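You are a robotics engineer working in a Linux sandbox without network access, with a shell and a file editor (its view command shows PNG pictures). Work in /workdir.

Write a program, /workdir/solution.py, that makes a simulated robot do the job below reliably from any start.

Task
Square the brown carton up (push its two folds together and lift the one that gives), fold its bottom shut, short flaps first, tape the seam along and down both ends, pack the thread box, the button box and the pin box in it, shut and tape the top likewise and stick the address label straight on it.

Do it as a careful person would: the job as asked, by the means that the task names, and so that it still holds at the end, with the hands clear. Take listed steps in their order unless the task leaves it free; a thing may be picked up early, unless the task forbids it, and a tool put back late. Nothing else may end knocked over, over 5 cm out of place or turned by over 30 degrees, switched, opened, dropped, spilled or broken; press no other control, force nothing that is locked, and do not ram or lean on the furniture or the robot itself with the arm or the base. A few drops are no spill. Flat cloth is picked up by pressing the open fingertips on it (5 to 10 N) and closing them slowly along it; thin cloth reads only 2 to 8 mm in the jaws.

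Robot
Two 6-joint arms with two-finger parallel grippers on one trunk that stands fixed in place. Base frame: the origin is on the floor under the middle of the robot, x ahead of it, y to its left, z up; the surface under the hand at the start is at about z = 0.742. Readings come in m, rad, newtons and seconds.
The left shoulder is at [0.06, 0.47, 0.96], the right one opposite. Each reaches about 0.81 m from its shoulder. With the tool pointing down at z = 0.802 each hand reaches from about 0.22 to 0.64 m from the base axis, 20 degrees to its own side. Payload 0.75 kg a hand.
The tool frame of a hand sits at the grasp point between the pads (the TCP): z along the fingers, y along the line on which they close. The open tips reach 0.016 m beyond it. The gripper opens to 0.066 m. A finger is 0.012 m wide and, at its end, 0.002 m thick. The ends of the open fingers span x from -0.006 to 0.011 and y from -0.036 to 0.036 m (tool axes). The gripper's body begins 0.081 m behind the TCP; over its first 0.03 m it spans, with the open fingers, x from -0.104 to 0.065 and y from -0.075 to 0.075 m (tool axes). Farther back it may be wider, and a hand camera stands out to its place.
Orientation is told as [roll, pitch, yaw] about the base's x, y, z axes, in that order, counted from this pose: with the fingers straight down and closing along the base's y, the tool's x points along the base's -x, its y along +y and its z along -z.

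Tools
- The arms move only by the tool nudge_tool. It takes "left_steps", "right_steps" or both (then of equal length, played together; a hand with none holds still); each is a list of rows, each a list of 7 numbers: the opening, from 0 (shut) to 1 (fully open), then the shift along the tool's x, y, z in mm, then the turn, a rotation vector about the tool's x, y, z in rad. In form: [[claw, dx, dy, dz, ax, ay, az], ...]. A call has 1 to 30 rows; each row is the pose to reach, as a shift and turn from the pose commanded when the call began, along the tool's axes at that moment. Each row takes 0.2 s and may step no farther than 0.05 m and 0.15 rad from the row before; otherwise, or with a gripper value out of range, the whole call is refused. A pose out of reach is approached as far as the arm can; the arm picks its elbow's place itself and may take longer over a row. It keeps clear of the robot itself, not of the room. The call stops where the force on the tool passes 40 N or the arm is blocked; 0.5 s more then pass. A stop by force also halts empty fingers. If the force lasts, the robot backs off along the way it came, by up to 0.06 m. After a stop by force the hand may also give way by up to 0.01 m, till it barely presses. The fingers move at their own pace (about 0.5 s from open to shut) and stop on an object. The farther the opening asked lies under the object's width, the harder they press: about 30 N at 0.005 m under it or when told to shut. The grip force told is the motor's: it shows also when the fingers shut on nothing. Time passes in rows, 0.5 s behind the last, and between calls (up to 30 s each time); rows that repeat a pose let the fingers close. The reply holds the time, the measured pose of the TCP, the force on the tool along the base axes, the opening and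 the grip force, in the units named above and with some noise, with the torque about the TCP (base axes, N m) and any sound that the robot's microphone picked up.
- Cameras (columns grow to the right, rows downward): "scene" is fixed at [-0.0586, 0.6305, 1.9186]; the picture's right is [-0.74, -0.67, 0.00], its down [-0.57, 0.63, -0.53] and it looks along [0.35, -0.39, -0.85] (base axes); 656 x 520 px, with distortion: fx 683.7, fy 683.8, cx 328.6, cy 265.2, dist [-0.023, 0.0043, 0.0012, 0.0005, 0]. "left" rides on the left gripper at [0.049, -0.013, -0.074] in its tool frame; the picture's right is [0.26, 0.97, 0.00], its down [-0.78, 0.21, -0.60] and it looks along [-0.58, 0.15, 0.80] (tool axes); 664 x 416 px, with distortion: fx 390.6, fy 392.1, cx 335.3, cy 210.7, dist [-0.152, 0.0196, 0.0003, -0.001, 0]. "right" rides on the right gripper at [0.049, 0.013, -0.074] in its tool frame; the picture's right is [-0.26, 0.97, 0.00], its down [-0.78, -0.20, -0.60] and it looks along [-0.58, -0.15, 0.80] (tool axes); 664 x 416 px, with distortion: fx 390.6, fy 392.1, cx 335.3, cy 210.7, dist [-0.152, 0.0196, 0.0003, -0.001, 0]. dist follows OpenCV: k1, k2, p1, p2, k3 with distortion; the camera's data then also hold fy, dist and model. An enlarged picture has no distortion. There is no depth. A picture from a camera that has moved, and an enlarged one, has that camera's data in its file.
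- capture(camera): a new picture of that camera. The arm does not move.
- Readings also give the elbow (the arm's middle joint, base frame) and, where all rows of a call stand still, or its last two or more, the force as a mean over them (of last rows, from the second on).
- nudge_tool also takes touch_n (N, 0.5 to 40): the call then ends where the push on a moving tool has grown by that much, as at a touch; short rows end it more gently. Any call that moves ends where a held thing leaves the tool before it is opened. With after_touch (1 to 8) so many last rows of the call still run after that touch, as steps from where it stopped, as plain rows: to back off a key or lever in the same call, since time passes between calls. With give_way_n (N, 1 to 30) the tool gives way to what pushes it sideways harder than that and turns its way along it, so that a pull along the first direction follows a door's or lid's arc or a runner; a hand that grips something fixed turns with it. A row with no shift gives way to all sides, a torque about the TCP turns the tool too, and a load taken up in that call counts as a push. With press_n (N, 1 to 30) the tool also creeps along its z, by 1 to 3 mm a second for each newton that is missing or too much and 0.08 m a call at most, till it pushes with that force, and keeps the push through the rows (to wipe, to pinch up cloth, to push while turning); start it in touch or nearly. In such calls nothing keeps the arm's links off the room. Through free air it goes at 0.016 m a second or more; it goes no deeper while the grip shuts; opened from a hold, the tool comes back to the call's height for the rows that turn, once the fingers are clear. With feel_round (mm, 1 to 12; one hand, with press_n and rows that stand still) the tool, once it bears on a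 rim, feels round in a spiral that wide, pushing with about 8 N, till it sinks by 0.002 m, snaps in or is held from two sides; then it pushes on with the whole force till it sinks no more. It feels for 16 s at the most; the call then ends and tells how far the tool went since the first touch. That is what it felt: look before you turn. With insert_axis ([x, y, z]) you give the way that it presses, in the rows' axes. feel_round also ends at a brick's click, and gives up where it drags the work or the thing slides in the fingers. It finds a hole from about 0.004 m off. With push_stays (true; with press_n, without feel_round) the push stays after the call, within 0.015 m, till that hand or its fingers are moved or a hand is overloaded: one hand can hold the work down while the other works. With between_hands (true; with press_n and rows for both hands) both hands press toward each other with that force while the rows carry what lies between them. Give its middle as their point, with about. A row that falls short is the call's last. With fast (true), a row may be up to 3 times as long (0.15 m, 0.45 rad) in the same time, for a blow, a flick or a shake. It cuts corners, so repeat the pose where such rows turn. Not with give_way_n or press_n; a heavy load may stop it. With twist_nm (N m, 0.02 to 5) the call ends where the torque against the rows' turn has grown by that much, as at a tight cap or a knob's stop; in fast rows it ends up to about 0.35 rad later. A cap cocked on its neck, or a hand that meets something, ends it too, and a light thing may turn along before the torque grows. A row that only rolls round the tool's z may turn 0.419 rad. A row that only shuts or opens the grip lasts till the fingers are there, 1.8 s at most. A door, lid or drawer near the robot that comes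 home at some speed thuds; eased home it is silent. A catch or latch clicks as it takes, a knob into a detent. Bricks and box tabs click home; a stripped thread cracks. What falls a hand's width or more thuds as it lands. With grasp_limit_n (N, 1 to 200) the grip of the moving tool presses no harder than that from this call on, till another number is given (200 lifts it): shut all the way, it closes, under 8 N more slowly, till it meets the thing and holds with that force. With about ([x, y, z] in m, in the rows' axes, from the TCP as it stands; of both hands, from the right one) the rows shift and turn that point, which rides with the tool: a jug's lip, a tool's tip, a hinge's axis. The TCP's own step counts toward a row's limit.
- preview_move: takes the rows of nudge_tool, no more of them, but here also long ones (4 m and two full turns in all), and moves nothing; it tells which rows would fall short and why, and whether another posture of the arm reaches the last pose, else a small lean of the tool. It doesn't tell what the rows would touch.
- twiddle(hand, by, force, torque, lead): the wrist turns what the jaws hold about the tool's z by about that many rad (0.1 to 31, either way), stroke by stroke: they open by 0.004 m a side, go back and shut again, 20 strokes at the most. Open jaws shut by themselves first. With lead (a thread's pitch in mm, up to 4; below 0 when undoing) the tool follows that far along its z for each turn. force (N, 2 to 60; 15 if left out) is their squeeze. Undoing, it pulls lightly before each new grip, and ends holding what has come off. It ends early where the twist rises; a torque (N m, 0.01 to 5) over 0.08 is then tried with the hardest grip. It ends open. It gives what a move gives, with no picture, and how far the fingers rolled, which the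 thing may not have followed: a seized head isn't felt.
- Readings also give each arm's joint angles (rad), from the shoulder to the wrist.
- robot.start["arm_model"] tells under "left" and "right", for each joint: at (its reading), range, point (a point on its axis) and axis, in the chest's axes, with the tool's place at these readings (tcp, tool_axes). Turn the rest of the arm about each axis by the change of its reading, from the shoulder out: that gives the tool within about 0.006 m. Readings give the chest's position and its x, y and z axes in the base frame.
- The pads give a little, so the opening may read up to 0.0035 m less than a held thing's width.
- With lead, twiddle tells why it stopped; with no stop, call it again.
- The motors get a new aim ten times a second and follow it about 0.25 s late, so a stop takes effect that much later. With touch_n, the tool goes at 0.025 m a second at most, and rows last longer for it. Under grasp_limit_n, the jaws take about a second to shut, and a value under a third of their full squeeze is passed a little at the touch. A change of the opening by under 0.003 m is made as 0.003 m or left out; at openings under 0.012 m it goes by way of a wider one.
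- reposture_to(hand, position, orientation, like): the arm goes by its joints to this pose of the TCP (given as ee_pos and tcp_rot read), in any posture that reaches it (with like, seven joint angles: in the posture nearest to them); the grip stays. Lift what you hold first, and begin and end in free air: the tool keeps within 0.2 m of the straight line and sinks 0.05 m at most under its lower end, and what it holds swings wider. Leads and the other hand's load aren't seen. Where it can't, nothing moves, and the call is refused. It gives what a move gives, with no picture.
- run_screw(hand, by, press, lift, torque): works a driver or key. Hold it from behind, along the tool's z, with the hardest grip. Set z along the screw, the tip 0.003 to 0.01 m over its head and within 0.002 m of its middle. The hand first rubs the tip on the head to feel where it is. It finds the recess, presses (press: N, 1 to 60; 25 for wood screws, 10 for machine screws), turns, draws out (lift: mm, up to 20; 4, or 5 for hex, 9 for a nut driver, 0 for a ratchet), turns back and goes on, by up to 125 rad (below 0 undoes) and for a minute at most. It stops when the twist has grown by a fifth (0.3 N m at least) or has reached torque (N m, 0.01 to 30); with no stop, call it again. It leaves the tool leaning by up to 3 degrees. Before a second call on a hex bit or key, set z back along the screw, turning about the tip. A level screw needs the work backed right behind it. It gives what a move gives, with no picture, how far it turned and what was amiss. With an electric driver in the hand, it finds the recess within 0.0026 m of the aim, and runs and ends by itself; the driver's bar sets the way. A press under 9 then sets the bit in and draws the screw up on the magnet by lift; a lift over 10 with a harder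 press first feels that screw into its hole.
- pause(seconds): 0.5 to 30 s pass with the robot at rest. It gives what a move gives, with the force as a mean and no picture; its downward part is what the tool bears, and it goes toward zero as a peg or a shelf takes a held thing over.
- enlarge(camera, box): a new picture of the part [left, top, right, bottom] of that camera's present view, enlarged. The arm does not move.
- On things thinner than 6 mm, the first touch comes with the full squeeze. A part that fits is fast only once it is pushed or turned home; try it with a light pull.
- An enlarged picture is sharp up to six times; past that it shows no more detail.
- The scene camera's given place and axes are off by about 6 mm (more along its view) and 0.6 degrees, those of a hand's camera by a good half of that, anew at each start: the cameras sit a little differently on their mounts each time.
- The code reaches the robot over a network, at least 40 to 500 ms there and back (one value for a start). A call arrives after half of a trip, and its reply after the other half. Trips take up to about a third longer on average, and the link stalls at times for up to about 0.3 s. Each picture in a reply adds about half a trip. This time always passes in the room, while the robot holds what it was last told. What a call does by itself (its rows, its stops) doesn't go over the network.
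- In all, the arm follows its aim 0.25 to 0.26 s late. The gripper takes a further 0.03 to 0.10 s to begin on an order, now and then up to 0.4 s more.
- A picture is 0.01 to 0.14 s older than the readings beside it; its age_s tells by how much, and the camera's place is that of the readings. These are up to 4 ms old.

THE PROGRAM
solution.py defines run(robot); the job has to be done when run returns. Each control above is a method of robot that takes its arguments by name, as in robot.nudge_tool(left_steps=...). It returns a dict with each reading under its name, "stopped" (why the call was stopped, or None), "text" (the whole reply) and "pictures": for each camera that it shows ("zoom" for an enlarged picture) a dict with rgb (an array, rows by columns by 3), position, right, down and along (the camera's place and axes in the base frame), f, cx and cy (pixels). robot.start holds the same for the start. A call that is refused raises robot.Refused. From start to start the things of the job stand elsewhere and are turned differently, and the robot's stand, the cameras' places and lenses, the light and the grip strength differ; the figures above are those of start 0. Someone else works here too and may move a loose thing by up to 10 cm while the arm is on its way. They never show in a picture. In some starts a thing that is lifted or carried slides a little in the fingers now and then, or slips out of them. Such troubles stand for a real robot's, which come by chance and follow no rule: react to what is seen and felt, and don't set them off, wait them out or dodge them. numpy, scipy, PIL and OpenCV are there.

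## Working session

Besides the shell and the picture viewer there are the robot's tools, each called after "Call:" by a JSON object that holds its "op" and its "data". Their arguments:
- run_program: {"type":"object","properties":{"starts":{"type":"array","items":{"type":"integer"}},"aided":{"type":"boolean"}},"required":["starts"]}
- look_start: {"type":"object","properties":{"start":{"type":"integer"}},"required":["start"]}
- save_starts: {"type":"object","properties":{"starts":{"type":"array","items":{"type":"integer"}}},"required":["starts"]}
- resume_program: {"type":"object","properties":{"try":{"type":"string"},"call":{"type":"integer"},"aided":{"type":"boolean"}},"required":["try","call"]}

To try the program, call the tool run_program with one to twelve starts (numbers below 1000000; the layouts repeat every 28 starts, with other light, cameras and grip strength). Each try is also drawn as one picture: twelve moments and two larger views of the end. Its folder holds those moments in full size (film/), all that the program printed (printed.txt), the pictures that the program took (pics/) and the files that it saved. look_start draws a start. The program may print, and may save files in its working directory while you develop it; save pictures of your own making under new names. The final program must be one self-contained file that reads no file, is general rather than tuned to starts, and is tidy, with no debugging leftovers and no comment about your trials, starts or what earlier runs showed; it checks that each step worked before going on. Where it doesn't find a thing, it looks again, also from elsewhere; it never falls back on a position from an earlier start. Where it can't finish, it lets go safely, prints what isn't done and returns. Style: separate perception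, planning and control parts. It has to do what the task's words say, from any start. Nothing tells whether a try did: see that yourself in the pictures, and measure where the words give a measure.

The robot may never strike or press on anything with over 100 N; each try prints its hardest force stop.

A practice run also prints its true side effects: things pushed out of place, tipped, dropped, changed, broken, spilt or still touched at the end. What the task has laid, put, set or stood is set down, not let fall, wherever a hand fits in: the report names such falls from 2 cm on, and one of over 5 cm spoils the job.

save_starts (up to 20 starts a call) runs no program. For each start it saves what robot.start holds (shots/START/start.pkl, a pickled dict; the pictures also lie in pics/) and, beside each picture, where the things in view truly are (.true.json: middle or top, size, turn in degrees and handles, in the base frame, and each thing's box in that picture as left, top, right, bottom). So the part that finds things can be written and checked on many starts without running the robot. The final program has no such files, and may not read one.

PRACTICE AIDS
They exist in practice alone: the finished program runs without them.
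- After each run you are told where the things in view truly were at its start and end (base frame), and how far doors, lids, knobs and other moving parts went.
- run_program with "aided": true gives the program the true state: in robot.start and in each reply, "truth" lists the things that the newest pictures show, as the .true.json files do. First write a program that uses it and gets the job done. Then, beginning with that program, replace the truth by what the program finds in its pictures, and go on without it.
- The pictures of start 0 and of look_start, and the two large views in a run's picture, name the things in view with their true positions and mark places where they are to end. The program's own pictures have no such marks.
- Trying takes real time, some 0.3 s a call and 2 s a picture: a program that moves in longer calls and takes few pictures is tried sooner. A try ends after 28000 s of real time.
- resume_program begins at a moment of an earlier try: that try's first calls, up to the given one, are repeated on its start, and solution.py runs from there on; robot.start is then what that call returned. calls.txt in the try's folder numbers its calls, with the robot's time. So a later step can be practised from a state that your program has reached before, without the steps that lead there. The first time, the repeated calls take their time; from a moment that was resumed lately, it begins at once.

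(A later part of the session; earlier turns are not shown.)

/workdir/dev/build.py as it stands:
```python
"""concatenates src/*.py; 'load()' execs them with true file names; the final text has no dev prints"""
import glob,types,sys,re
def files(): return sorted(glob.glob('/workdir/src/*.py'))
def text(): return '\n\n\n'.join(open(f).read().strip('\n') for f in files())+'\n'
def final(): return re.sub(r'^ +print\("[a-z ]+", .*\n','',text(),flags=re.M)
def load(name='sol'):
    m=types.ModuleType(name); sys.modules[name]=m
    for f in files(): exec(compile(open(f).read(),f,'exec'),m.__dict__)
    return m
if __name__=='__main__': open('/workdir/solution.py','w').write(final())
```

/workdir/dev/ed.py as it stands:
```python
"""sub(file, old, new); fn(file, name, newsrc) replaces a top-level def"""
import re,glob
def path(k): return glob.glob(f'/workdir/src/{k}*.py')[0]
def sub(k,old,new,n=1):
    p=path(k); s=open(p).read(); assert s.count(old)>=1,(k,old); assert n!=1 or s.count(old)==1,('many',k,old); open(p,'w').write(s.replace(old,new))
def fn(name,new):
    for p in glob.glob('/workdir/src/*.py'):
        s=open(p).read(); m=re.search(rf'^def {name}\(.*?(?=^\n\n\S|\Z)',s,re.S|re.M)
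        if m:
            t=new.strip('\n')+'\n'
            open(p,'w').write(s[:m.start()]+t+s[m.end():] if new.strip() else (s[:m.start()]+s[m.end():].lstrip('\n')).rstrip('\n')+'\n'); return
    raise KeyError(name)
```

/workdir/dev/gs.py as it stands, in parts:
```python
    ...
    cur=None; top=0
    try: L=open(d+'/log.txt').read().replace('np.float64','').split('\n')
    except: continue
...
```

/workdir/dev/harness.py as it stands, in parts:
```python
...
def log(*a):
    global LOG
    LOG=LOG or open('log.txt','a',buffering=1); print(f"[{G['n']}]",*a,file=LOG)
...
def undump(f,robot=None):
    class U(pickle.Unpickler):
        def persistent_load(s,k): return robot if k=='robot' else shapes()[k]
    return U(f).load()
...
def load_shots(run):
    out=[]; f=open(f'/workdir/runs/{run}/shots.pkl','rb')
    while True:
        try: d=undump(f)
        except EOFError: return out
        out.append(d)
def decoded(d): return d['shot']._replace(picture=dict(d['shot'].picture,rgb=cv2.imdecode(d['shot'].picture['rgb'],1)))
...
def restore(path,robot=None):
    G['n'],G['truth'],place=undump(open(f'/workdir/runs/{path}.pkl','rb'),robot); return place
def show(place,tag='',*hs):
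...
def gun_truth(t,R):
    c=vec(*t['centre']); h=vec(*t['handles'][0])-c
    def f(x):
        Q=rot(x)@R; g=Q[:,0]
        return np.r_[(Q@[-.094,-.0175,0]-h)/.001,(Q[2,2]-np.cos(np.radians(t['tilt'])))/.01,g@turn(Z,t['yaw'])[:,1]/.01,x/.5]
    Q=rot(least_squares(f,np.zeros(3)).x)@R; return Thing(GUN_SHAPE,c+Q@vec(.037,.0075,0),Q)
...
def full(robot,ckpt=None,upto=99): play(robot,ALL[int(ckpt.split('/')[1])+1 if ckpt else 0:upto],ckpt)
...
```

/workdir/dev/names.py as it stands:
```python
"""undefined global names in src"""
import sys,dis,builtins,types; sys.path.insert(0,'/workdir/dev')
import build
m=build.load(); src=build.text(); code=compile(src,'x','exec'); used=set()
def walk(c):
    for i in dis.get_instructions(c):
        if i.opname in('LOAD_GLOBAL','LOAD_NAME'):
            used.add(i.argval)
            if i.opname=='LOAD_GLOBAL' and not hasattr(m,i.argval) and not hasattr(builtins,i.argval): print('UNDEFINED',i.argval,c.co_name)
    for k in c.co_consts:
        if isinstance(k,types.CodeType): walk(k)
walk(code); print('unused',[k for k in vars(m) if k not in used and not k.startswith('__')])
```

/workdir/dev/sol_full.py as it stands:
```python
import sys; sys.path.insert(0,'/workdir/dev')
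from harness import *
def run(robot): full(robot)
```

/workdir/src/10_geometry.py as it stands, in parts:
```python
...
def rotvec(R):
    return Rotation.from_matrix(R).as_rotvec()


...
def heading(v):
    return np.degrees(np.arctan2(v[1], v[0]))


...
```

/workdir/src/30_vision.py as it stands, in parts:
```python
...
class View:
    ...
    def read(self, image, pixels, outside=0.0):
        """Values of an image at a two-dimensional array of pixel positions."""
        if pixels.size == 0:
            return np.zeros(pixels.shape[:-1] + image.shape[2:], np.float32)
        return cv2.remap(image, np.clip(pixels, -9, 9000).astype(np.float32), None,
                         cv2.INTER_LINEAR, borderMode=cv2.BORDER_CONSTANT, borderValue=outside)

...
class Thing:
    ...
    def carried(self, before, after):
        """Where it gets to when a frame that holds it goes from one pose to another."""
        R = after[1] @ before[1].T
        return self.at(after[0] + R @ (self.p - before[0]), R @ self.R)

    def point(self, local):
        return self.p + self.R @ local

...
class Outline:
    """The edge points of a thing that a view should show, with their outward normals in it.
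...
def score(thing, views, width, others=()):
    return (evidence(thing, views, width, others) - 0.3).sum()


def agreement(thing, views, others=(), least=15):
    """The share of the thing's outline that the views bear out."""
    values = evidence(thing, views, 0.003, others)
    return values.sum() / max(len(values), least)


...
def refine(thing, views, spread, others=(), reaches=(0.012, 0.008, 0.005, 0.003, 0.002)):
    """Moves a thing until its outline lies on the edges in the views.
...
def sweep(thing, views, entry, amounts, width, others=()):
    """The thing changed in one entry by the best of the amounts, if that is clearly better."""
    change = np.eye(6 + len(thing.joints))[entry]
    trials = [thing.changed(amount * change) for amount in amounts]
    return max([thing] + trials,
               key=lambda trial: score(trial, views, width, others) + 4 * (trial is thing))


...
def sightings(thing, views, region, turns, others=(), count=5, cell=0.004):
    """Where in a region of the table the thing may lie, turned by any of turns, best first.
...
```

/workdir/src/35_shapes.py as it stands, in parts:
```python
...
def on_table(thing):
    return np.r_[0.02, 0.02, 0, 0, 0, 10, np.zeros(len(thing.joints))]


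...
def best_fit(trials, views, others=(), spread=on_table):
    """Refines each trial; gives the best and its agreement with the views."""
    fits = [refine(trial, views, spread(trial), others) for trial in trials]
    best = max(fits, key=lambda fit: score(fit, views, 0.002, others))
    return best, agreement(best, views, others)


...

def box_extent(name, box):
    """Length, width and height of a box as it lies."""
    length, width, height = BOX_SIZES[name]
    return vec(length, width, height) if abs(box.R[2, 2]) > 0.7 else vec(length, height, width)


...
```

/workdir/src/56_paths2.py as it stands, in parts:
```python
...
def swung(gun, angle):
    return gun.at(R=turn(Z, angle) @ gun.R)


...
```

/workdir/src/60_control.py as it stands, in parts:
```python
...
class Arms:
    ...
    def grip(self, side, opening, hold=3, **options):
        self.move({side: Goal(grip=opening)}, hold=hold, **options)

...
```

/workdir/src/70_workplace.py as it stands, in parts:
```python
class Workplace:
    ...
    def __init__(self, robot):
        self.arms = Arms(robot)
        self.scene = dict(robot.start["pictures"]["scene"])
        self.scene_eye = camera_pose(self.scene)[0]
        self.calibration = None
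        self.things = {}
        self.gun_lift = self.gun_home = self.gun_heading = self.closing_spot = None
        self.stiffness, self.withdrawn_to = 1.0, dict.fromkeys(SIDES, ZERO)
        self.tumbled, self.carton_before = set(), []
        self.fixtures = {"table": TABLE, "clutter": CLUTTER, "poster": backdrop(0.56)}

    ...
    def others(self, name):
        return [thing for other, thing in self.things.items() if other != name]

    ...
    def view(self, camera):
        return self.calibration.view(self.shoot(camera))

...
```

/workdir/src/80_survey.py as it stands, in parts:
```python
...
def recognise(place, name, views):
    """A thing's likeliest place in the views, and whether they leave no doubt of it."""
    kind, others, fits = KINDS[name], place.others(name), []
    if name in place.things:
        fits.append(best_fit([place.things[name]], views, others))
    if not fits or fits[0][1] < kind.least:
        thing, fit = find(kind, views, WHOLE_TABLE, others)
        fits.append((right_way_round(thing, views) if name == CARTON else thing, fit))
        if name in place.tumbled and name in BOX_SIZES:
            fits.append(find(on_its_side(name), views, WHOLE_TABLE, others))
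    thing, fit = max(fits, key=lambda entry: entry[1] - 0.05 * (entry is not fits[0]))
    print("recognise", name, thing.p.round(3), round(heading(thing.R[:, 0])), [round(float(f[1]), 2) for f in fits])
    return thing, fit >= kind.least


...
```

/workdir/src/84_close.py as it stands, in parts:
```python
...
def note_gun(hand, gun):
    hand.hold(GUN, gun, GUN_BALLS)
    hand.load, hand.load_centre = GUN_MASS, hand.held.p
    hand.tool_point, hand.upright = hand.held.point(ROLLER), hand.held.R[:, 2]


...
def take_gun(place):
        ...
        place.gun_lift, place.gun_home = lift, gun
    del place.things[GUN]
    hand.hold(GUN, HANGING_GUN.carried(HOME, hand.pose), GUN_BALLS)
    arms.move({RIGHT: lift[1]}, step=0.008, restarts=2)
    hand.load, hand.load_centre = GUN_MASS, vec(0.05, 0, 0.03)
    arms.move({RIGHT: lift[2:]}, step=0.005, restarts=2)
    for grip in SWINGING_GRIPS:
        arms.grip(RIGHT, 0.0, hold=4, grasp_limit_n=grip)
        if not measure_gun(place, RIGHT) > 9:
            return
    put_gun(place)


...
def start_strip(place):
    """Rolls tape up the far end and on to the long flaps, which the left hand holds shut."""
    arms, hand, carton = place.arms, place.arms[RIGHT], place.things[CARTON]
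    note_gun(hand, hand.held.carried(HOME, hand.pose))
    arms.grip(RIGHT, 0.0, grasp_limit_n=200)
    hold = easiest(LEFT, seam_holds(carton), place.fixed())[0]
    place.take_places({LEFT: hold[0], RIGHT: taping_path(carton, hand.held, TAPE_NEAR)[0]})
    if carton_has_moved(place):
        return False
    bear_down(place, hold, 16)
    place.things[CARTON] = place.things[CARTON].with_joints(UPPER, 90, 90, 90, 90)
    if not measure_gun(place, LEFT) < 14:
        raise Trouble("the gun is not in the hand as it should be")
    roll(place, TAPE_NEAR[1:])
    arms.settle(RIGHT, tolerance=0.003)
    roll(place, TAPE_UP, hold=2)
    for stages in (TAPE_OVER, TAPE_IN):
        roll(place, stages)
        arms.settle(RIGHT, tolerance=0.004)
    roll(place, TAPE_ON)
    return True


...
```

```bash
cd /workdir && cat >> dev/harness.py <<'EOF'
_measure=sol.measure_gun
def measure_gun(place,camera):
    r=_measure(place,camera); H=place.arms[RIGHT]; g=H.held.carried(HOME,H.pose); T=G.get('seen',{})
    if 'blue tape gun' in T:
        t=gun_truth(T['blue tape gun'],g.R); n=HANGING_GUN.carried(HOME,H.pose)
        log('  held',camera,round(float(r),1),'est-true',(g.R.T@(g.point(ROLLER)-t.point(ROLLER))*1000).round(),np.degrees(rotvec(t.R.T@g.R)).round(),'true-nominal roller',(n.R.T@(t.point(ROLLER)-n.point(ROLLER))*1000).round(),'grasp',(n.R.T@(t.point(GUN_GRASP)-n.point(GUN_GRASP))*1000).round(),np.degrees(rotvec(n.R.T@t.R)).round())
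    return r
sol.measure_gun=measure_gun
EOF
cat > solution.py <<'EOF'
import sys; sys.path.insert(0,'/workdir/dev')
from harness import *
def run(robot): full(robot,'100_start31/4',6)
EOF
grep -n "withdrawn_to\|gun_heading" src/*; cat dev/D; python3 - <<'EOF'
import re
s=open('/workdir/dev/harness.py').read()
if 'withdrawn_to' not in s:
    s=s.replace("G['n'],G['truth'],place=undump(open(f'/workdir/runs/{path}.pkl','rb'),robot); return place","G['n'],G['truth'],place=undump(open(f'/workdir/runs/{path}.pkl','rb'),robot); place.__dict__.setdefault('withdrawn_to',dict.fromkeys(SIDES,ZERO)); return place")
    open('/workdir/dev/harness.py','w').write(s)
EOF
```

```text
src/70_workplace.py:10:        self.gun_lift = self.gun_home = self.gun_heading = self.closing_spot = None
src/70_workplace.py:11:        self.stiffness, self.withdrawn_to = 1.0, dict.fromkeys(SIDES, ZERO)
src/70_workplace.py:51:        if norm(p - self.withdrawn_to[side]) < 0.005:
src/70_workplace.py:60:            self.withdrawn_to[side] = hand.pose[0]
src/84_close.py:51:    if path and place.gun_heading is None:
src/84_close.py:52:        place.gun_heading = heading(place.things[GUN].R[:, 0])
src/90_run.py:151:        lack = wrap(place.gun_heading - heading(gun.R[:, 0]))
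#!/bin/bash
export OMP_NUM_THREADS=1; cd /workdir; python3 dev/dry.py $(seq 0 2 27) > /tmp/d1 2>&1 &  python3 dev/dry.py $(seq 1 2 27) > /tmp/d2 2>&1; wait; cat /tmp/d1 /tmp/d2 | cut -c1-${1:-300} | grep -v 's {}$' | head -40
```

Call:
{"op": "resume_program", "data": {"try": "100_start31", "call": 214, "aided": true}}

```text
start 31: the program ran to its end; ended at 605 s after 82 calls; force stops 0; side effects: none; picture: runs/102_start31/film.png
truly, at the start (base frame, m): brown carton middle [0.391, 0.113, 0.744], turned -76.0 degrees; thread box middle [0.336, 0.301, 0.757], turned 171.0 degrees; brown carton inside top [0.351, 0.102, 0.815], turned -76.0 degrees; button box middle [0.583, 0.303, 0.756], turned -103.0 degrees; pin box middle [0.357, 0.404, 0.753], turned 62.0 degrees; address label middle [0.32, -0.25, 0.815], turned -89.0 degrees; brown carton back bottom flap middle [0.344, -0.043, 0.753], turned to 0.0 degrees (shut 90.0, open 0.0); brown carton back wall middle [0.426, -0.023, 0.753], turned to 178.0 degrees (shut 90.0, open 0.0); brown carton front bottom flap middle [0.31, 0.092, 0.744], turned to 0.0 degrees (shut 90.0, open 0.0); brown carton back top flap middle [0.507, -0.002, 0.753], turned to 0.0 degrees (shut 90.0, open 0.0); brown carton left bottom flap middle [0.307, 0.122, 0.75], turned to 0.0 degrees (shut 90.0, open 0.0); label feeder middle [0.353, -0.249, 0.777], turned -89.0 degrees; brown carton left wall middle [0.384, 0.142, 0.75], turned to 2.0 degrees (shut 90.0, open 0.0); brown carton front top flap middle [0.473, 0.133, 0.744], turned to 0.0 degrees (shut 90.0, open 0.0); brown carton left top flap middle [0.462, 0.162, 0.75], turned to 0.0 degrees (shut 90.0, open 0.0); blue tape gun middle [0.546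, -0.357, 0.769], turned 97.0 degrees
truly, at the end (base frame, m): brown carton middle [0.363, -0.086, 0.861], turned -27.0 degrees; thread box middle [0.321, 0.53, 0.757], turned -160.0 degrees; brown carton inside top [0.396, -0.023, 0.903], turned -27.0 degrees; button box middle [0.583, 0.303, 0.756], turned -103.0 degrees; pin box middle [0.473, 0.382, 0.753], turned 2.0 degrees; address label middle [0.32, -0.25, 0.815], turned -89.0 degrees; label feeder middle [0.353, -0.249, 0.777], turned -89.0 degrees; blue tape gun middle [0.548, -0.361, 0.769], turned 98.0 degrees; brown carton front bottom flap middle [0.38, -0.055, 0.909], turned to 90.3 degrees (shut 90.0, open 0.0)
truly, parts that move: brown carton back bottom flap turns from 90 (shut) to 0 (open) degrees: 0 at the start, 0 to 90.3 on the way, 90.3 at the end; brown carton back wall turns from 90 (shut) to 0 (open) degrees: 178 at the start, 89.6 to 178 on the way, 89.7 at the end; brown carton front bottom flap turns from 90 (shut) to 0 (open) degrees: 0 at the start, 0 to 90.3 on the way, 90.3 at the end; brown carton back top flap turns from 90 (shut) to 0 (open) degrees: 0 at the start, -0.3 to 2 on the way, 1.5 at the end; brown carton left bottom flap turns from 90 (shut) to 0 (open) degrees: 0 at the start, 0 to 90 on the way, 90 at the end; brown carton left wall turns from 90 (shut) to 0 (open) degrees: 2 at the start, 2 to 90.4 on the way, 90.3 at the end; brown carton front top flap turns from 90 (shut) to 0 (open) degrees: 0 at the start, 0 to 1.6 on the way, 0.6 at the end; brown carton left top flap turns from 90 (shut) to 0 (open) degrees: 0 at the start, 0 to 0 on the way, 0 at the end
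```

```bash
cd /workdir && grep -v "heard\|true  \|lag\|   true" runs/102_start31/log.txt | sed 's/np.float64//g' | cut -c1-220
```

```text
[214] shove None
[218] recognise tape gun [ 0.527 -0.317  0.769] 97 [0.06, 0.72]
[223] recognise tape gun [ 0.53  -0.321  0.769] 98 [0.63]
[235] gun 0.57 [ 2.  5. 11.] [-0. -4.  1.]
[235]   held right 3.7 est-true [2. 6. 2.] [ 5. -3.  0.] true-nominal roller [-0. -1.  9.] grasp [-0. -4.  4.] [-5. -1.  1.]
[242] track [ 0.392 -0.027  0.861] -28 [90. 53. 87. 53. 87.] 0.87
[246] bear [-0.0015 -0.0036  0.0038]
[248] gun 0.55 [ 1. -2. -2.] [ 1.  2. -1.]
[248]   held left 1.4 est-true [-0. -1.  3.] [ 1. -1.  1.] true-nominal roller [3. 4. 6.] grasp [4. 4. 4.] [-1. -0. -0.]
[249]   roll (0.124, -0.04, 78, 0, 0) at [124.   2. -42.]  F [ 8. 19. -2.] g 21.8 ff 30 q2 1.27
[250]   roll (0.109, -0.002, 78, -7, 0) at [101.   7.   2.]  F [ 3. -6. -8.] g 22.3 ff 30 q2 1.16
[251]   roll (0.111, 0.028, 77, -1, 0) at [102.   3.  27.]  F [ -6. -15. -12.] g 21.8 ff 30 q2 1.05
[254]   roll (0.088, 0.026, 77, -1, 0) at [87.  1. 27.]  F [ 6. 20.  3.] g 21.8 ff 30 q2 1.12
[255]   roll (0.035, 0.014, 77, -1, -12) at [42. -1. 14.]  F [ 4. 13.  9.] g 21.8 ff 30 q2 1.24
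[262] bear [-0.0008  0.0006 -0.0021]
[264]   roll (-0.104, 0.014, 45, -1, -10) at [-118.   -3.    2.]  F [ 3. -7. -5.] g 21.9 ff 30 q2 1.18
[265]   roll (-0.119, -0.005, 28, 0, 0) at [-118.    1.   -4.]  F [  8. -11.  -4.] g 21.8 ff 29 q2 1.12
[266]   roll (-0.114, -0.0086, 26, 2, -1) at [-116.    0.  -11.]  F [ 1. -5. -1.] g 21.9 ff 30 q2 1.13
[267]   roll (-0.114, -0.0086, 26, 3.5, -1) at [-116.    1.  -11.]  F [ 2. -5. -3.] g 21.9 ff 30 q2 1.13
[268]   roll (-0.114, -0.0086, 26, 5, -1) at [-115.   -0.  -11.]  F [ 3. -9. -3.] g 21.9 ff 30 q2 1.13
[269]   roll (-0.114, (-0.007892164938911116), 26, 6.5, -1) at [-114.    0.  -11.]  F [-7.  1. -3.] g 21.9 ff 30 q2 1.13
[270]   roll (-0.114, (-0.03393529396050321), 26, 6.5, -1) at [-113.    3.  -33.]  F [-6.  1. -0.] g 21.9 ff 30 q2 1.16
[271]   roll (-0.114, (-0.03393529396050321), 44, 6.5, 0) at [-101.    3.  -34.]  F [-15.  15.  -5.] g 23.2 ff 30 q2 1.27
[272]   roll (-0.13, 0.04, 58, 0, 0) at [-123.   -0.   43.]  F [ -2.   4. -10.] g 23.2 ff 30 q2 1.07
[277]   roll (-0.1, 0.065, 62, 0, 0) at [-95.   1.  67.]  F [ -1.   4. -10.] g 23.2 ff 30 q2 1.03
[286] recognise tape gun [ 0.53  -0.325  0.769] 99 [0.62]
[296] track [ 0.392 -0.022  0.861] -27 [91. 92. 90. 93. 90.] 0.78
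[296] tape [0.71 0.87 0.76 0.75 0.82 0.83 0.82 0.81 0.29 0.28]
[296] CKPT 5 t=605 real=156 cpu=3
```

```bash
cd /workdir && cat > /tmp/e.py <<'EOF'
import sys; sys.path.insert(0,'/workdir/dev')
from ed import *
sub('84','''        if not measure_gun(place, RIGHT) > 9:
            return
''','''        if not measure_gun(place, RIGHT) > 9:
            note_gun(hand, HANGING_GUN.carried(HOME, hand.pose))
            return
''')
sub('84','''    note_gun(hand, hand.held.carried(HOME, hand.pose))
    arms.grip(RIGHT, 0.0, grasp_limit_n=200)''','''    arms.grip(RIGHT, 0.0, grasp_limit_n=200)''')
EOF
python3 /tmp/e.py; grep -n "recognise tape\|errors" runs/100_start31/log.txt runs/100_start37/log.txt | cut -c1-200; grep -h "recognise tape" runs/097*/log.txt runs/094*/log.txt | awk '{print $NF, $(NF-1)}' | tr '\n' ';' | cut -c1-2500
```

```text
runs/100_start31/log.txt:3:[65] recognise tape gun [ 0.528 -0.323  0.769] -38 [0.42]
runs/100_start31/log.txt:8:[65] recognise tape gun [ 0.528 -0.323  0.769] -38 [0.51]
runs/100_start31/log.txt:59:[218] recognise tape gun [ 0.527 -0.317  0.769] 97 [0.07, 0.72]
runs/100_start31/log.txt:60:[223] recognise tape gun [ 0.529 -0.321  0.769] 98 [0.63]
runs/100_start31/log.txt:91:[286] recognise tape gun [ 0.532 -0.324  0.769] 97 [0.53]
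runs/100_start31/log.txt:96:[299] recognise tape gun [ 0.532 -0.323  0.769] 97 [0.51]
runs/100_start31/log.txt:125:[358] recognise tape gun [ 0.532 -0.32   0.769] 97 [0.55]
runs/100_start37/log.txt:3:[66] recognise tape gun [ 0.542 -0.264  0.769] 93 [0.63]
runs/100_start37/log.txt:72:[293] recognise tape gun [ 0.542 -0.264  0.769] 95 [0.67]
runs/100_start37/log.txt:103:[355] recognise tape gun [ 0.539 -0.259  0.769] 95 [0.66]
[0.58] 92;[0.69] 93;[0.64] 92;[0.68] 92;[0.67] 92;[0.67] 84;[0.6] 83;[0.6] 82;[0.72] 83;[0.73] 83;[0.67] 92;[0.73] 92;[0.68] 93;[0.67] 93;[0.74] 93;[0.68] 83;[0.76] 84;[0.76] 84;[0.76] 84;[0.77] 84;[0.78] 84;[0.77] 83;[0.51] 93;[0.55] 93;[0.56] 92;[0.54] 91;[0.57] 89;[0.56] 89;[0.57] 85;[0.57] 85;[0.61] 82;[0.54] 110;[0.67] 111;[0.8] 96;[0.66] 96;[0.72] 96;[0.68] 96;[0.66] 95;[0.79] 95;[0.71] 104;[0.62] 93;[0.77] 94;[0.72] 95;[0.74] 95;[0.73] 96;[0.6] 83;[0.69] 83;[0.03] -150;[0.1] -25;[0.1] -25;[0.04] -53;[0.09] -25;[0.1] -25;[0.1] -25;[0.04] -52;[0.09] -25;[0.04] -57;[0.1] -25;[0.09] -25;[0.03] -62;[0.09] -25;[0.08] -25;[0.1] -25;[0.04] -51;[0.09] -25;[0.03] -151;[0.1] -25;[0.1] -25;[0.03] -151;[0.09] -25;[0.09] -25;[0.1] -25;[0.04] -52;[0.09] -25;[0.03] -151;[0.1] -25;[0.09] -25;[0.03] -151;[0.09] -25;[0.09] -25;[0.1] -25;[0.03] -61;[0.09] -25;[0.04] -54;[0.1] -25;[0.1] -25;[0.03] -150;[0.09] -25;[0.09] -25;[0.1] -25;[0.03] -145;[0.09] -25;[0.04] -51;[0.1] -24;[0.1] -25;[0.03] -150;[0.09] -25;[0.09] -25;[0.09] -25;[0.03] -144;[0.09] -25;[0.03] -150;[0.1] -25;[0.09] -25;[0.03] -150;[0.09] -25;[0.09] -25;[0.1] -25;[0.03] -145;[0.09] -25;[0.04] -149;[0.1] -25;[0.1] -25;[0.03] -147;[0.09] -25;[0.1] -25;[0.09] -25;[0.03] -150;[0.09] -26;[0.04] -52;[0.1] -25;[0.1] -25;[0.03] -150;[0.09] -26;[0.09] -25;[0.1] -25;[0.03] -151;[0.09] -25;[0.49] 106;[0.55]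 106;[0.55] 83;[0.55] 83;[0.55] 86;[0.55] 86;[0.54] 88;[0.54] 87;[0.54] 100;[0.43] 94;[0.49] 93;[0.54] 69;[0.57] 69;[0.58] 70;[0.56] 71;[0.57] 72;[0.67] 72;[0.78] 72;[0.79] 71;[0.79] 71;[0.79] 72;[0.6] 102;[0.69] 102;[0.77] 60;[0.72] 59;[0.72] 60;[0.72] 60;[0.72] 60;[0.72] 60;[0.72] 60;[0.72] 60;[0.77] 60;[0.74] 90;[0.36] -151;[0.36] -151;[0.54] 106;[0.88] 106;[0.86] 83;[0.72] 84;[0.72] 84;[0.64] 84;[0.71] 84;[0.74] 84;[0.72] 100;[0.59] 83;[0.7] 83;[0.71] 82;[0.7] 82;[0.73] 80;[0.52] 87;[0.59] 88;[0.59] 88;[0.6] 88;[0.6] 89;[0.4] -62;[0.4] -62;[0.58] 89;[0.81] 88;[0.84] 74;[0.77] 74;[0.8] 75;[0.78] 74;[0.77] 74;[0.38] -52;[0.4] 23;[0.55] 94;[0.66] 94;[0.66] 94;[0.72] 94;[0.69] 94;[0.64] 93;[0.72] 94;[0.66] 94;[0.68] 95;[0.66] 96;[0.66] 72;[0.78] 73;[0.78] 73;[0.8] 73;[0.8] 71;[0.57] 77;[0.49] 76;[0.5] 73;[0.53] 73;[0.51] 73;[0.52] 73;[0.56] 73;[0.5] 102;[0.58] 103;[0.57] 98;[0.58] 98;[0.55] 99;[0.55] 99;[0.55] 100;[0.47] 96;[0.59] 97;[0.61] 74;[0.61] 73;[0.61] 75;[0.6] 75;[0.6] 76;[0.62] 77;[0.54] 90;[0.62] 102;[0.64] 86;[0.77] 85;[0.89] 43;[0.85] 42;[0.83] 42;[0.83] 42;[0.79] 42;[0.81] 42;[0.75] 76;
```

```bash
cd /workdir && sed -n '/^def evidence/,$p' src/30*; sed -n 1,60p dev/vis.py
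```

```text
def evidence(thing, views, width, others=()):
    return np.concatenate([Outline(thing, view, others).evidence(width) for view in views])


def score(thing, views, width, others=()):
    return (evidence(thing, views, width, others) - 0.3).sum()


def agreement(thing, views, others=(), least=15):
    """The share of the thing's outline that the views bear out."""
    values = evidence(thing, views, 0.003, others)
    return values.sum() / max(len(values), least)


def robust_step(misses, slopes, weights, x, rounds=8):
    """The change of x that best cancels the misses, outliers aside, and keeps x near zero."""
    step = np.zeros(len(x))
    for _ in range(rounds):
        trusted = slopes.T * (weights / (1 + (misses + slopes @ step) ** 2))
        step = np.linalg.solve(trusted @ slopes + np.eye(len(x)), -trusted @ misses - x)
    return step


def refine(thing, views, spread, others=(), reaches=(0.012, 0.008, 0.005, 0.003, 0.002)):
    """Moves a thing until its outline lies on the edges in the views.

    spread tells for each entry of a change how far the thing may be off, where 0 holds it; or
    it lists whole changes by which the thing may be off.
    """
    steps = np.diag(spread)[np.flatnonzero(spread)] if np.ndim(spread) == 1 else np.array(spread)
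    x = np.zeros(len(steps))
    for reach in reaches:
        now = thing.changed(x @ steps)
        outlines = [Outline(now, view, others) for view in views]
        found, weights = zip(*(outline.matches(reach) for outline in outlines))

        def misses(body):
            return np.concatenate([
                dot(o.view.project(body.edge_points(o.index)) - pixels, o.normals) / o.scale
                for o, pixels in zip(outlines, found)]) / (reach / 3)

        start = misses(now)
        slopes = np.array([misses(thing.changed((x + 0.01 * e) @ steps)) - start
                           for e in np.eye(len(x))]).T / 0.01
        x = x + robust_step(start, slopes, 0.5 * np.concatenate(weights), x)
    return thing.changed(x @ steps)


def sweep(thing, views, entry, amounts, width, others=()):
    """The thing changed in one entry by the best of the amounts, if that is clearly better."""
    change = np.eye(6 + len(thing.joints))[entry]
    trials = [thing.changed(amount * change) for amount in amounts]
    return max([thing] + trials,
               key=lambda trial: score(trial, views, width, others) + 4 * (trial is thing))


def fill(image, corners, value):
    cv2.fillConvexPoly(image, cv2.convexHull(np.round(corners).astype(np.int32)), value)


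def covered(view, pixels, colour, things):
    """Whether things that are known account for this colour at the pixels."""
    mask = np.zeros(view.light.shape, np.uint8)
    for thing in things:
        for index in np.flatnonzero(thing.shape.colours == colour):
            corners = thing.corners(index)
            if view.depth(corners).min() > 0.02:
                fill(mask, view.project(np.linspace(corners, np.roll(corners, 1, 0), 8)
                                        .reshape(-1, 3)), 1)
    return view.read(cv2.dilate(mask, np.ones((5, 5), np.uint8)), pixels) > 0


def sightings(thing, views, region, turns, others=(), count=5, cell=0.004):
    """Where in a region of the table the thing may lie, turned by any of turns, best first.

    Each of its colours is mapped as from above and matched with bands along its borders.
    """
    margin, (x0, x1, y0, y1) = 0.24, region
    xs, ys = np.arange(x0 - margin, x1 + margin, cell), np.arange(y0 - margin, y1 + margin, cell)
    half = int(margin / cell)
    tops = [block.centre[2] + np.abs(block.axes[2]) @ block.half for block in thing.blocks()]
    maps = {}
    for colour in set(thing.shape.colours) - {""}:
        height = np.mean(np.array(tops)[thing.shape.colours == colour])
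        grid = np.stack(np.meshgrid(xs, ys, [height], indexing="ij"), -1)[:, :, 0]
        total, seen = 0.0, 0.5
        for view in views:
            pixels = view.project(grid)
            clear = view.clear(pixels) & ~covered(view, pixels, colour, others)
            total = total + clear * (view.read(view.colour(colour), pixels) - 0.3)
            seen = seen + clear
        maps[colour] = (total / seen).astype(np.float32)
    found = []
    for angle in turns:
        trial = thing.at(R=turn(Z, angle) @ thing.R)
        plan = np.full((2 * half + 1,) * 2, 255, np.uint8)
        for index in np.argsort(tops):
            if thing.shape.colours[index] in maps:
                corners = (trial.corners(index) - trial.p)[:, 1::-1] / cell + half
                fill(plan, corners, list(maps).index(thing.shape.colours[index]))
        votes = 0.0
        for number, colour_map in enumerate(maps.values()):
            mask, band = (plan == number).astype(np.uint8), np.ones((9, 9), np.uint8)
            pattern = 2.0 * mask - cv2.erode(mask, band) - cv2.dilate(mask, band)
            votes = votes + cv2.matchTemplate(colour_map, pattern.astype(np.float32), cv2.TM_CCORR)
        for _ in range(2):
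            i, j = np.unravel_index(votes.argmax(), votes.shape)
            found.append((votes[i, j], angle, trial.at(p=vec(xs[i + half], ys[j + half],
                                                             thing.p[2]))))
            votes[max(i - 10, 0):i + 11, max(j - 10, 0):j + 11] = -np.inf
    best = []
    for _, angle, trial in sorted(found, key=lambda entry: -entry[0]):
        if all(norm(trial.p - other.p) > 0.025 or abs(wrap(angle - other_angle)) > 25
               for other_angle, other in best):
            best.append((angle, trial))
    return [trial for _, trial in best[:count]]


def silhouette_matches(thing, middle, view, colour, turns, reach, count=3):
    """The thing, turned about middle and slid by up to reach, where its silhouette fits best."""
    colours = (view.colour(colour) - 0.4) * (1 - view.hidden)
    slopes = (view.project(middle + 0.01 * LEVEL[:2]) - view.project(middle)).T / 0.01
    span = int(reach * norm(slopes).max())
    padded = cv2.copyMakeBorder(colours, *[span] * 4, cv2.BORDER_CONSTANT, value=0)
    found = []
    for angle in turns:
        trial = thing.carried((middle, LEVEL), (middle, turn(Z, angle)))
        mask = np.zeros(colours.shape, np.uint8)
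        for index in range(len(trial.axes)):
            fill(mask, view.project(trial.corners(index)), 1)
        band = np.ones((2 * int(0.012 * norm(slopes).max()) + 1,) * 2, np.uint8)
        pattern = 2.0 * mask - cv2.erode(mask, band) - cv2.dilate(mask, band)
        votes = cv2.matchTemplate(padded, pattern.astype(np.float32), cv2.TM_CCORR)
        row, column = np.unravel_index(votes.argmax(), votes.shape)
        shift = np.linalg.solve(slopes, vec(column, row) - span)
        found.append((votes[row, column], trial.at(trial.p + np.r_[shift, 0])))
    return [trial for _, trial in sorted(found, key=lambda entry: -entry[0])[:count]]
import sys; sys.path.insert(0,'/workdir/dev')
import build,pickle,json,time,glob,os; build.load()
from sol import *
np.set_printoptions(precision=4,suppress=True,linewidth=200)
def draw(view,things,others=(),hid=True):
    im=view.rgb.clip(0,255).astype('u1').copy()
    if hid: im[view.hidden>.5]=im[view.hidden>.5]//2+np.array([0,0,40],'u1')
    for t in things:
        o=Outline(t,view,[x for x in others if x is not t])
        for p,f in zip(o.pixels,o.free): cv2.circle(im,(int(p[0]*16),int(p[1]*16)),22,(255,0,255) if f else (0,255,255),-1,cv2.LINE_AA,4)
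    return im
def sheet(ims,cols,w=520,h=None,out='/workdir/view/a.png'):
    h=h or int(w*.72); I=[]
    for im in ims:
        s=min(w/im.shape[1],h/im.shape[0]); x=cv2.resize(im,None,fx=s,fy=s,interpolation=cv2.INTER_AREA); c=np.zeros((h,w,3),'u1'); c[:min(h,x.shape[0]),:min(w,x.shape[1])]=x[:h,:w]; I.append(c)
    I+=[I[0]*0]*(-len(I)%cols); cv2.imwrite(out,np.vstack([np.hstack(I[i:i+cols]) for i in range(0,len(I),cols)])[...,::-1])
def rq(r,h): return np.delete(r[h+'_joint angles'],2)*(vec(-1,1,1,-1,1,-1) if h=='left' else 1)
def rballs(r):
    b=[Chain(h,rq(r,h)).silhouette(r[h+'_grip_width']/JAW) for h in SIDES]; return np.vstack([x[0] for x in b]),np.concatenate([x[1] for x in b])
```

```bash
cd /workdir && cat > /tmp/t.py <<'EOF'
import sys; sys.path.insert(0,'/workdir/dev')
from harness import *
import sol
def draw(view,things):
    im=view.rgb.clip(0,255).astype('u1').copy(); im[view.hidden>.5]=im[view.hidden>.5]//2+np.array([0,0,40],'u1')
    for t in things:
        o=Outline(t,view,[])
        for p,f in zip(o.pixels,o.free): cv2.circle(im,(int(p[0]*16),int(p[1]*16)),22,(255,0,255) if f else (0,255,255),-1,cv2.LINE_AA,4)
    return im
place=restore('100_start31/1'); S=[d for d in load_shots('100_start31') if 50<d['n']<=65]
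V=[place.calibration.view(decoded(d)) for d in S][-8:]
print([d['n'] for d in S])
g=place.things[GUN]; oth=place.others(GUN)
tr=sightings(KINDS[GUN].model,V,WHOLE_TABLE,np.arange(0,360,10),oth); print([(t.p.round(3),round(heading(t.R[:,0]))) for t in tr])
print([(a,round(score(swung(g,a),V,.006,oth))) for a in range(0,360,15)])
t=swung(g,135); t=refine(t,V,on_table(t),oth); print(agreement(t,V,oth),score(t,V,.002,oth),score(g,V,.002,oth))
I=[cv2.resize(draw(v,[t]),(430,320),interpolation=cv2.INTER_AREA) for v in (V[0],V[1],V[6],V[7])]
cv2.imwrite('/workdir/view/a.png',np.vstack([np.hstack(I[:2]),np.hstack(I[2:])])[...,::-1])
EOF
cd /tmp && python3 /tmp/t.py
```

```text
[54, 55, 56, 57, 59, 61, 63, 65]
[(array([ 0.528, -0.324,  0.769]), -50), (array([ 0.528, -0.324,  0.769]), 20), (array([ 0.528, -0.324,  0.769]), -130), (array([ 0.528, -0.324,  0.769]), -80), (array([ 0.528, -0.324,  0.769]), -10)]
[(0, 210), (15, 200), (30, 162), (45, 126), (60, 135), (75, 146), (90, 140), (105, 158), (120, 171), (135, 368), (150, 139), (165, 113), (180, 115), (195, 117), (210, 147), (225, 177), (240, 176), (255, 163), (270, 143), (285, 122), (300, 105), (315, 106), (330, 133), (345, 180)]
0.6716897 226.25708 91.796524
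```

View /workdir/view/a.png

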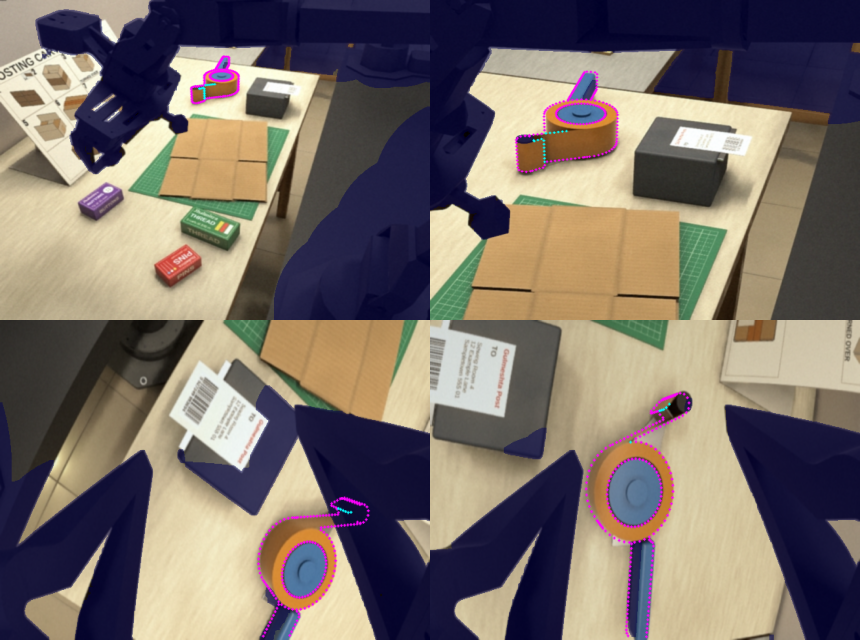

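```bash
cd /workdir && cat > /tmp/e.py <<'EOF'
import sys; sys.path.insert(0,'/workdir/dev')
from ed import *
sub('35','''def box_extent(name, box):''','''def fit_gun_heading(gun, views, others):
    """The gun's roll fits at any heading, so all are tried; gives the gun and its agreement."""
    turned = sweep(gun, views, 5, range(12, 349, 6), 0.006, others)
    return best_fit([gun, turned], views, others)


def box_extent(name, box):''')
sub('80','''    thing, fit = max(fits, key=lambda entry: entry[1] - 0.05 * (entry is not fits[0]))
''','''    thing, fit = max(fits, key=lambda entry: entry[1] - 0.05 * (entry is not fits[0]))
    if name == GUN:
        thing, fit = fit_gun_heading(thing, views, others)
''')
EOF
python3 /tmp/e.py; cat > /tmp/t.py <<'EOF'
import sys; sys.path.insert(0,'/workdir/dev')
from harness import *
place=restore('100_start31/1'); S=[d for d in load_shots('100_start31') if 50<d['n']<=65]
V=[place.calibration.view(decoded(d)) for d in S][-8:]
del place.things[GUN]
t=time.time(); g,s=recognise(place,GUN,V); print(g.p,heading(g.R[:,0]),s,time.time()-t)
EOF
cd /tmp && python3 /tmp/t.py; cd /workdir; python3 dev/names.py; cp dev/sol_full.py solution.py; timeout 560 dev/D
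```

```text
[ 0.5284 -0.3228  0.769 ] 96.81040752686509 True 1.2918694019317627
unused ['run']
0 95 calls 15s {} ^^^^^^^^^^^^^^^^^^^^^^^^^^
  File "/workdir/src/30_vision.py", line 301, in score
    return (evidence(thing, views, width, others) - 0.3).sum()
            ~~~~~~~~^^^^^^^^^^^^^^^^^^^^^^^^^^^^^
  File "/workdir/src/30_vision.py", line 297, in evidence
    return np.concatenate([Outline(thing, view, others).evidence(width) for view in views])
                           ~~~~~~~^^^^^^^^^^^^^^^^^^^^^
  File "/workdir/src/30_vision.py", line 224, in __init__
    rays = unit(points - view.position)
                         ^^^^^^^^^^^^^
AttributeError: 'NoneType' object has no attribute 'position'

2 81 calls 10s {} ^^^^^^^^^^^^^^^^^^^^^^^^^^
  File "/workdir/src/30_vision.py", line 301, in score
    return (evidence(thing, views, width, others) - 0.3).sum()
            ~~~~~~~~^^^^^^^^^^^^^^^^^^^^^^^^^^^^^
  File "/workdir/src/30_vision.py", line 297, in evidence
    return np.concatenate([Outline(thing, view, others).evidence(width) for view in views])
                           ~~~~~~~^^^^^^^^^^^^^^^^^^^^^
  File "/workdir/src/30_vision.py", line 224, in __init__
    rays = unit(points - view.position)
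                         ^^^^^^^^^^^^^
AttributeError: 'NoneType' object has no attribute 'position'

4 88 calls 14s {} ^^^^^^^^^^^^^^^^^^^^^^^^^^
  File "/workdir/src/30_vision.py", line 301, in score
    return (evidence(thing, views, width, others) - 0.3).sum()
            ~~~~~~~~^^^^^^^^^^^^^^^^^^^^^^^^^^^^^
  File "/workdir/src/30_vision.py", line 297, in evidence
    return np.concatenate([Outline(thing, view, others).evidence(width) for view in views])
                           ~~~~~~~^^^^^^^^^^^^^^^^^^^^^
  File "/workdir/src/30_vision.py", line 224, in __init__
    rays = unit(points - view.position)
                         ^^^^^^^^^^^^^
AttributeError: 'NoneType' object has no attribute 'position'

6 94 calls 21s {} ^^^^^^^^^^^^^^^^^^^^^^^^^^
  File "/workdir/src/30_vision.py", line 301, in score
    return (evidence(thing, views, width, others) - 0.3).sum()
            ~~~~~~~~^^^^^^^^^^^^^^^^^^^^^^^^^^^^^
```

```bash
cd /workdir && grep -n "fit_held\|recognise\|best_fit\|measure" dev/dry.py | cut -c1-250
```

```text
33:sol.fit_held_label=lambda l,*a:(l,.8); sol.search_carton=sol.track_carton=lambda g,*a:(g[0],.8); sol.best_fit=lambda t,*a:(t[0],.8); sol.share_in_carton=lambda *a:1; sol.tape_marks=lambda *a:np.ones(10)
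```

```bash
cd /workdir && sed -i 's/^sol.fit_held_label=/sol.fit_gun_heading=sol.fit_held_label=/' dev/dry.py && timeout 570 dev/D
```

```text
2 329 calls 17s {'roll arms': -7}
4 323 calls 22s {'roll arms': -7}
8 339 calls 30s {'roll arms': -7}
24 354 calls 43s {'roll arms': -7}
15 329 calls 20s {'roll arms': -7}
19 336 calls 22s {'put_gun r poster': -4}
21 350 calls 32s {'roll arms': -7}
25 341 calls 28s {'roll arms': -7}
```

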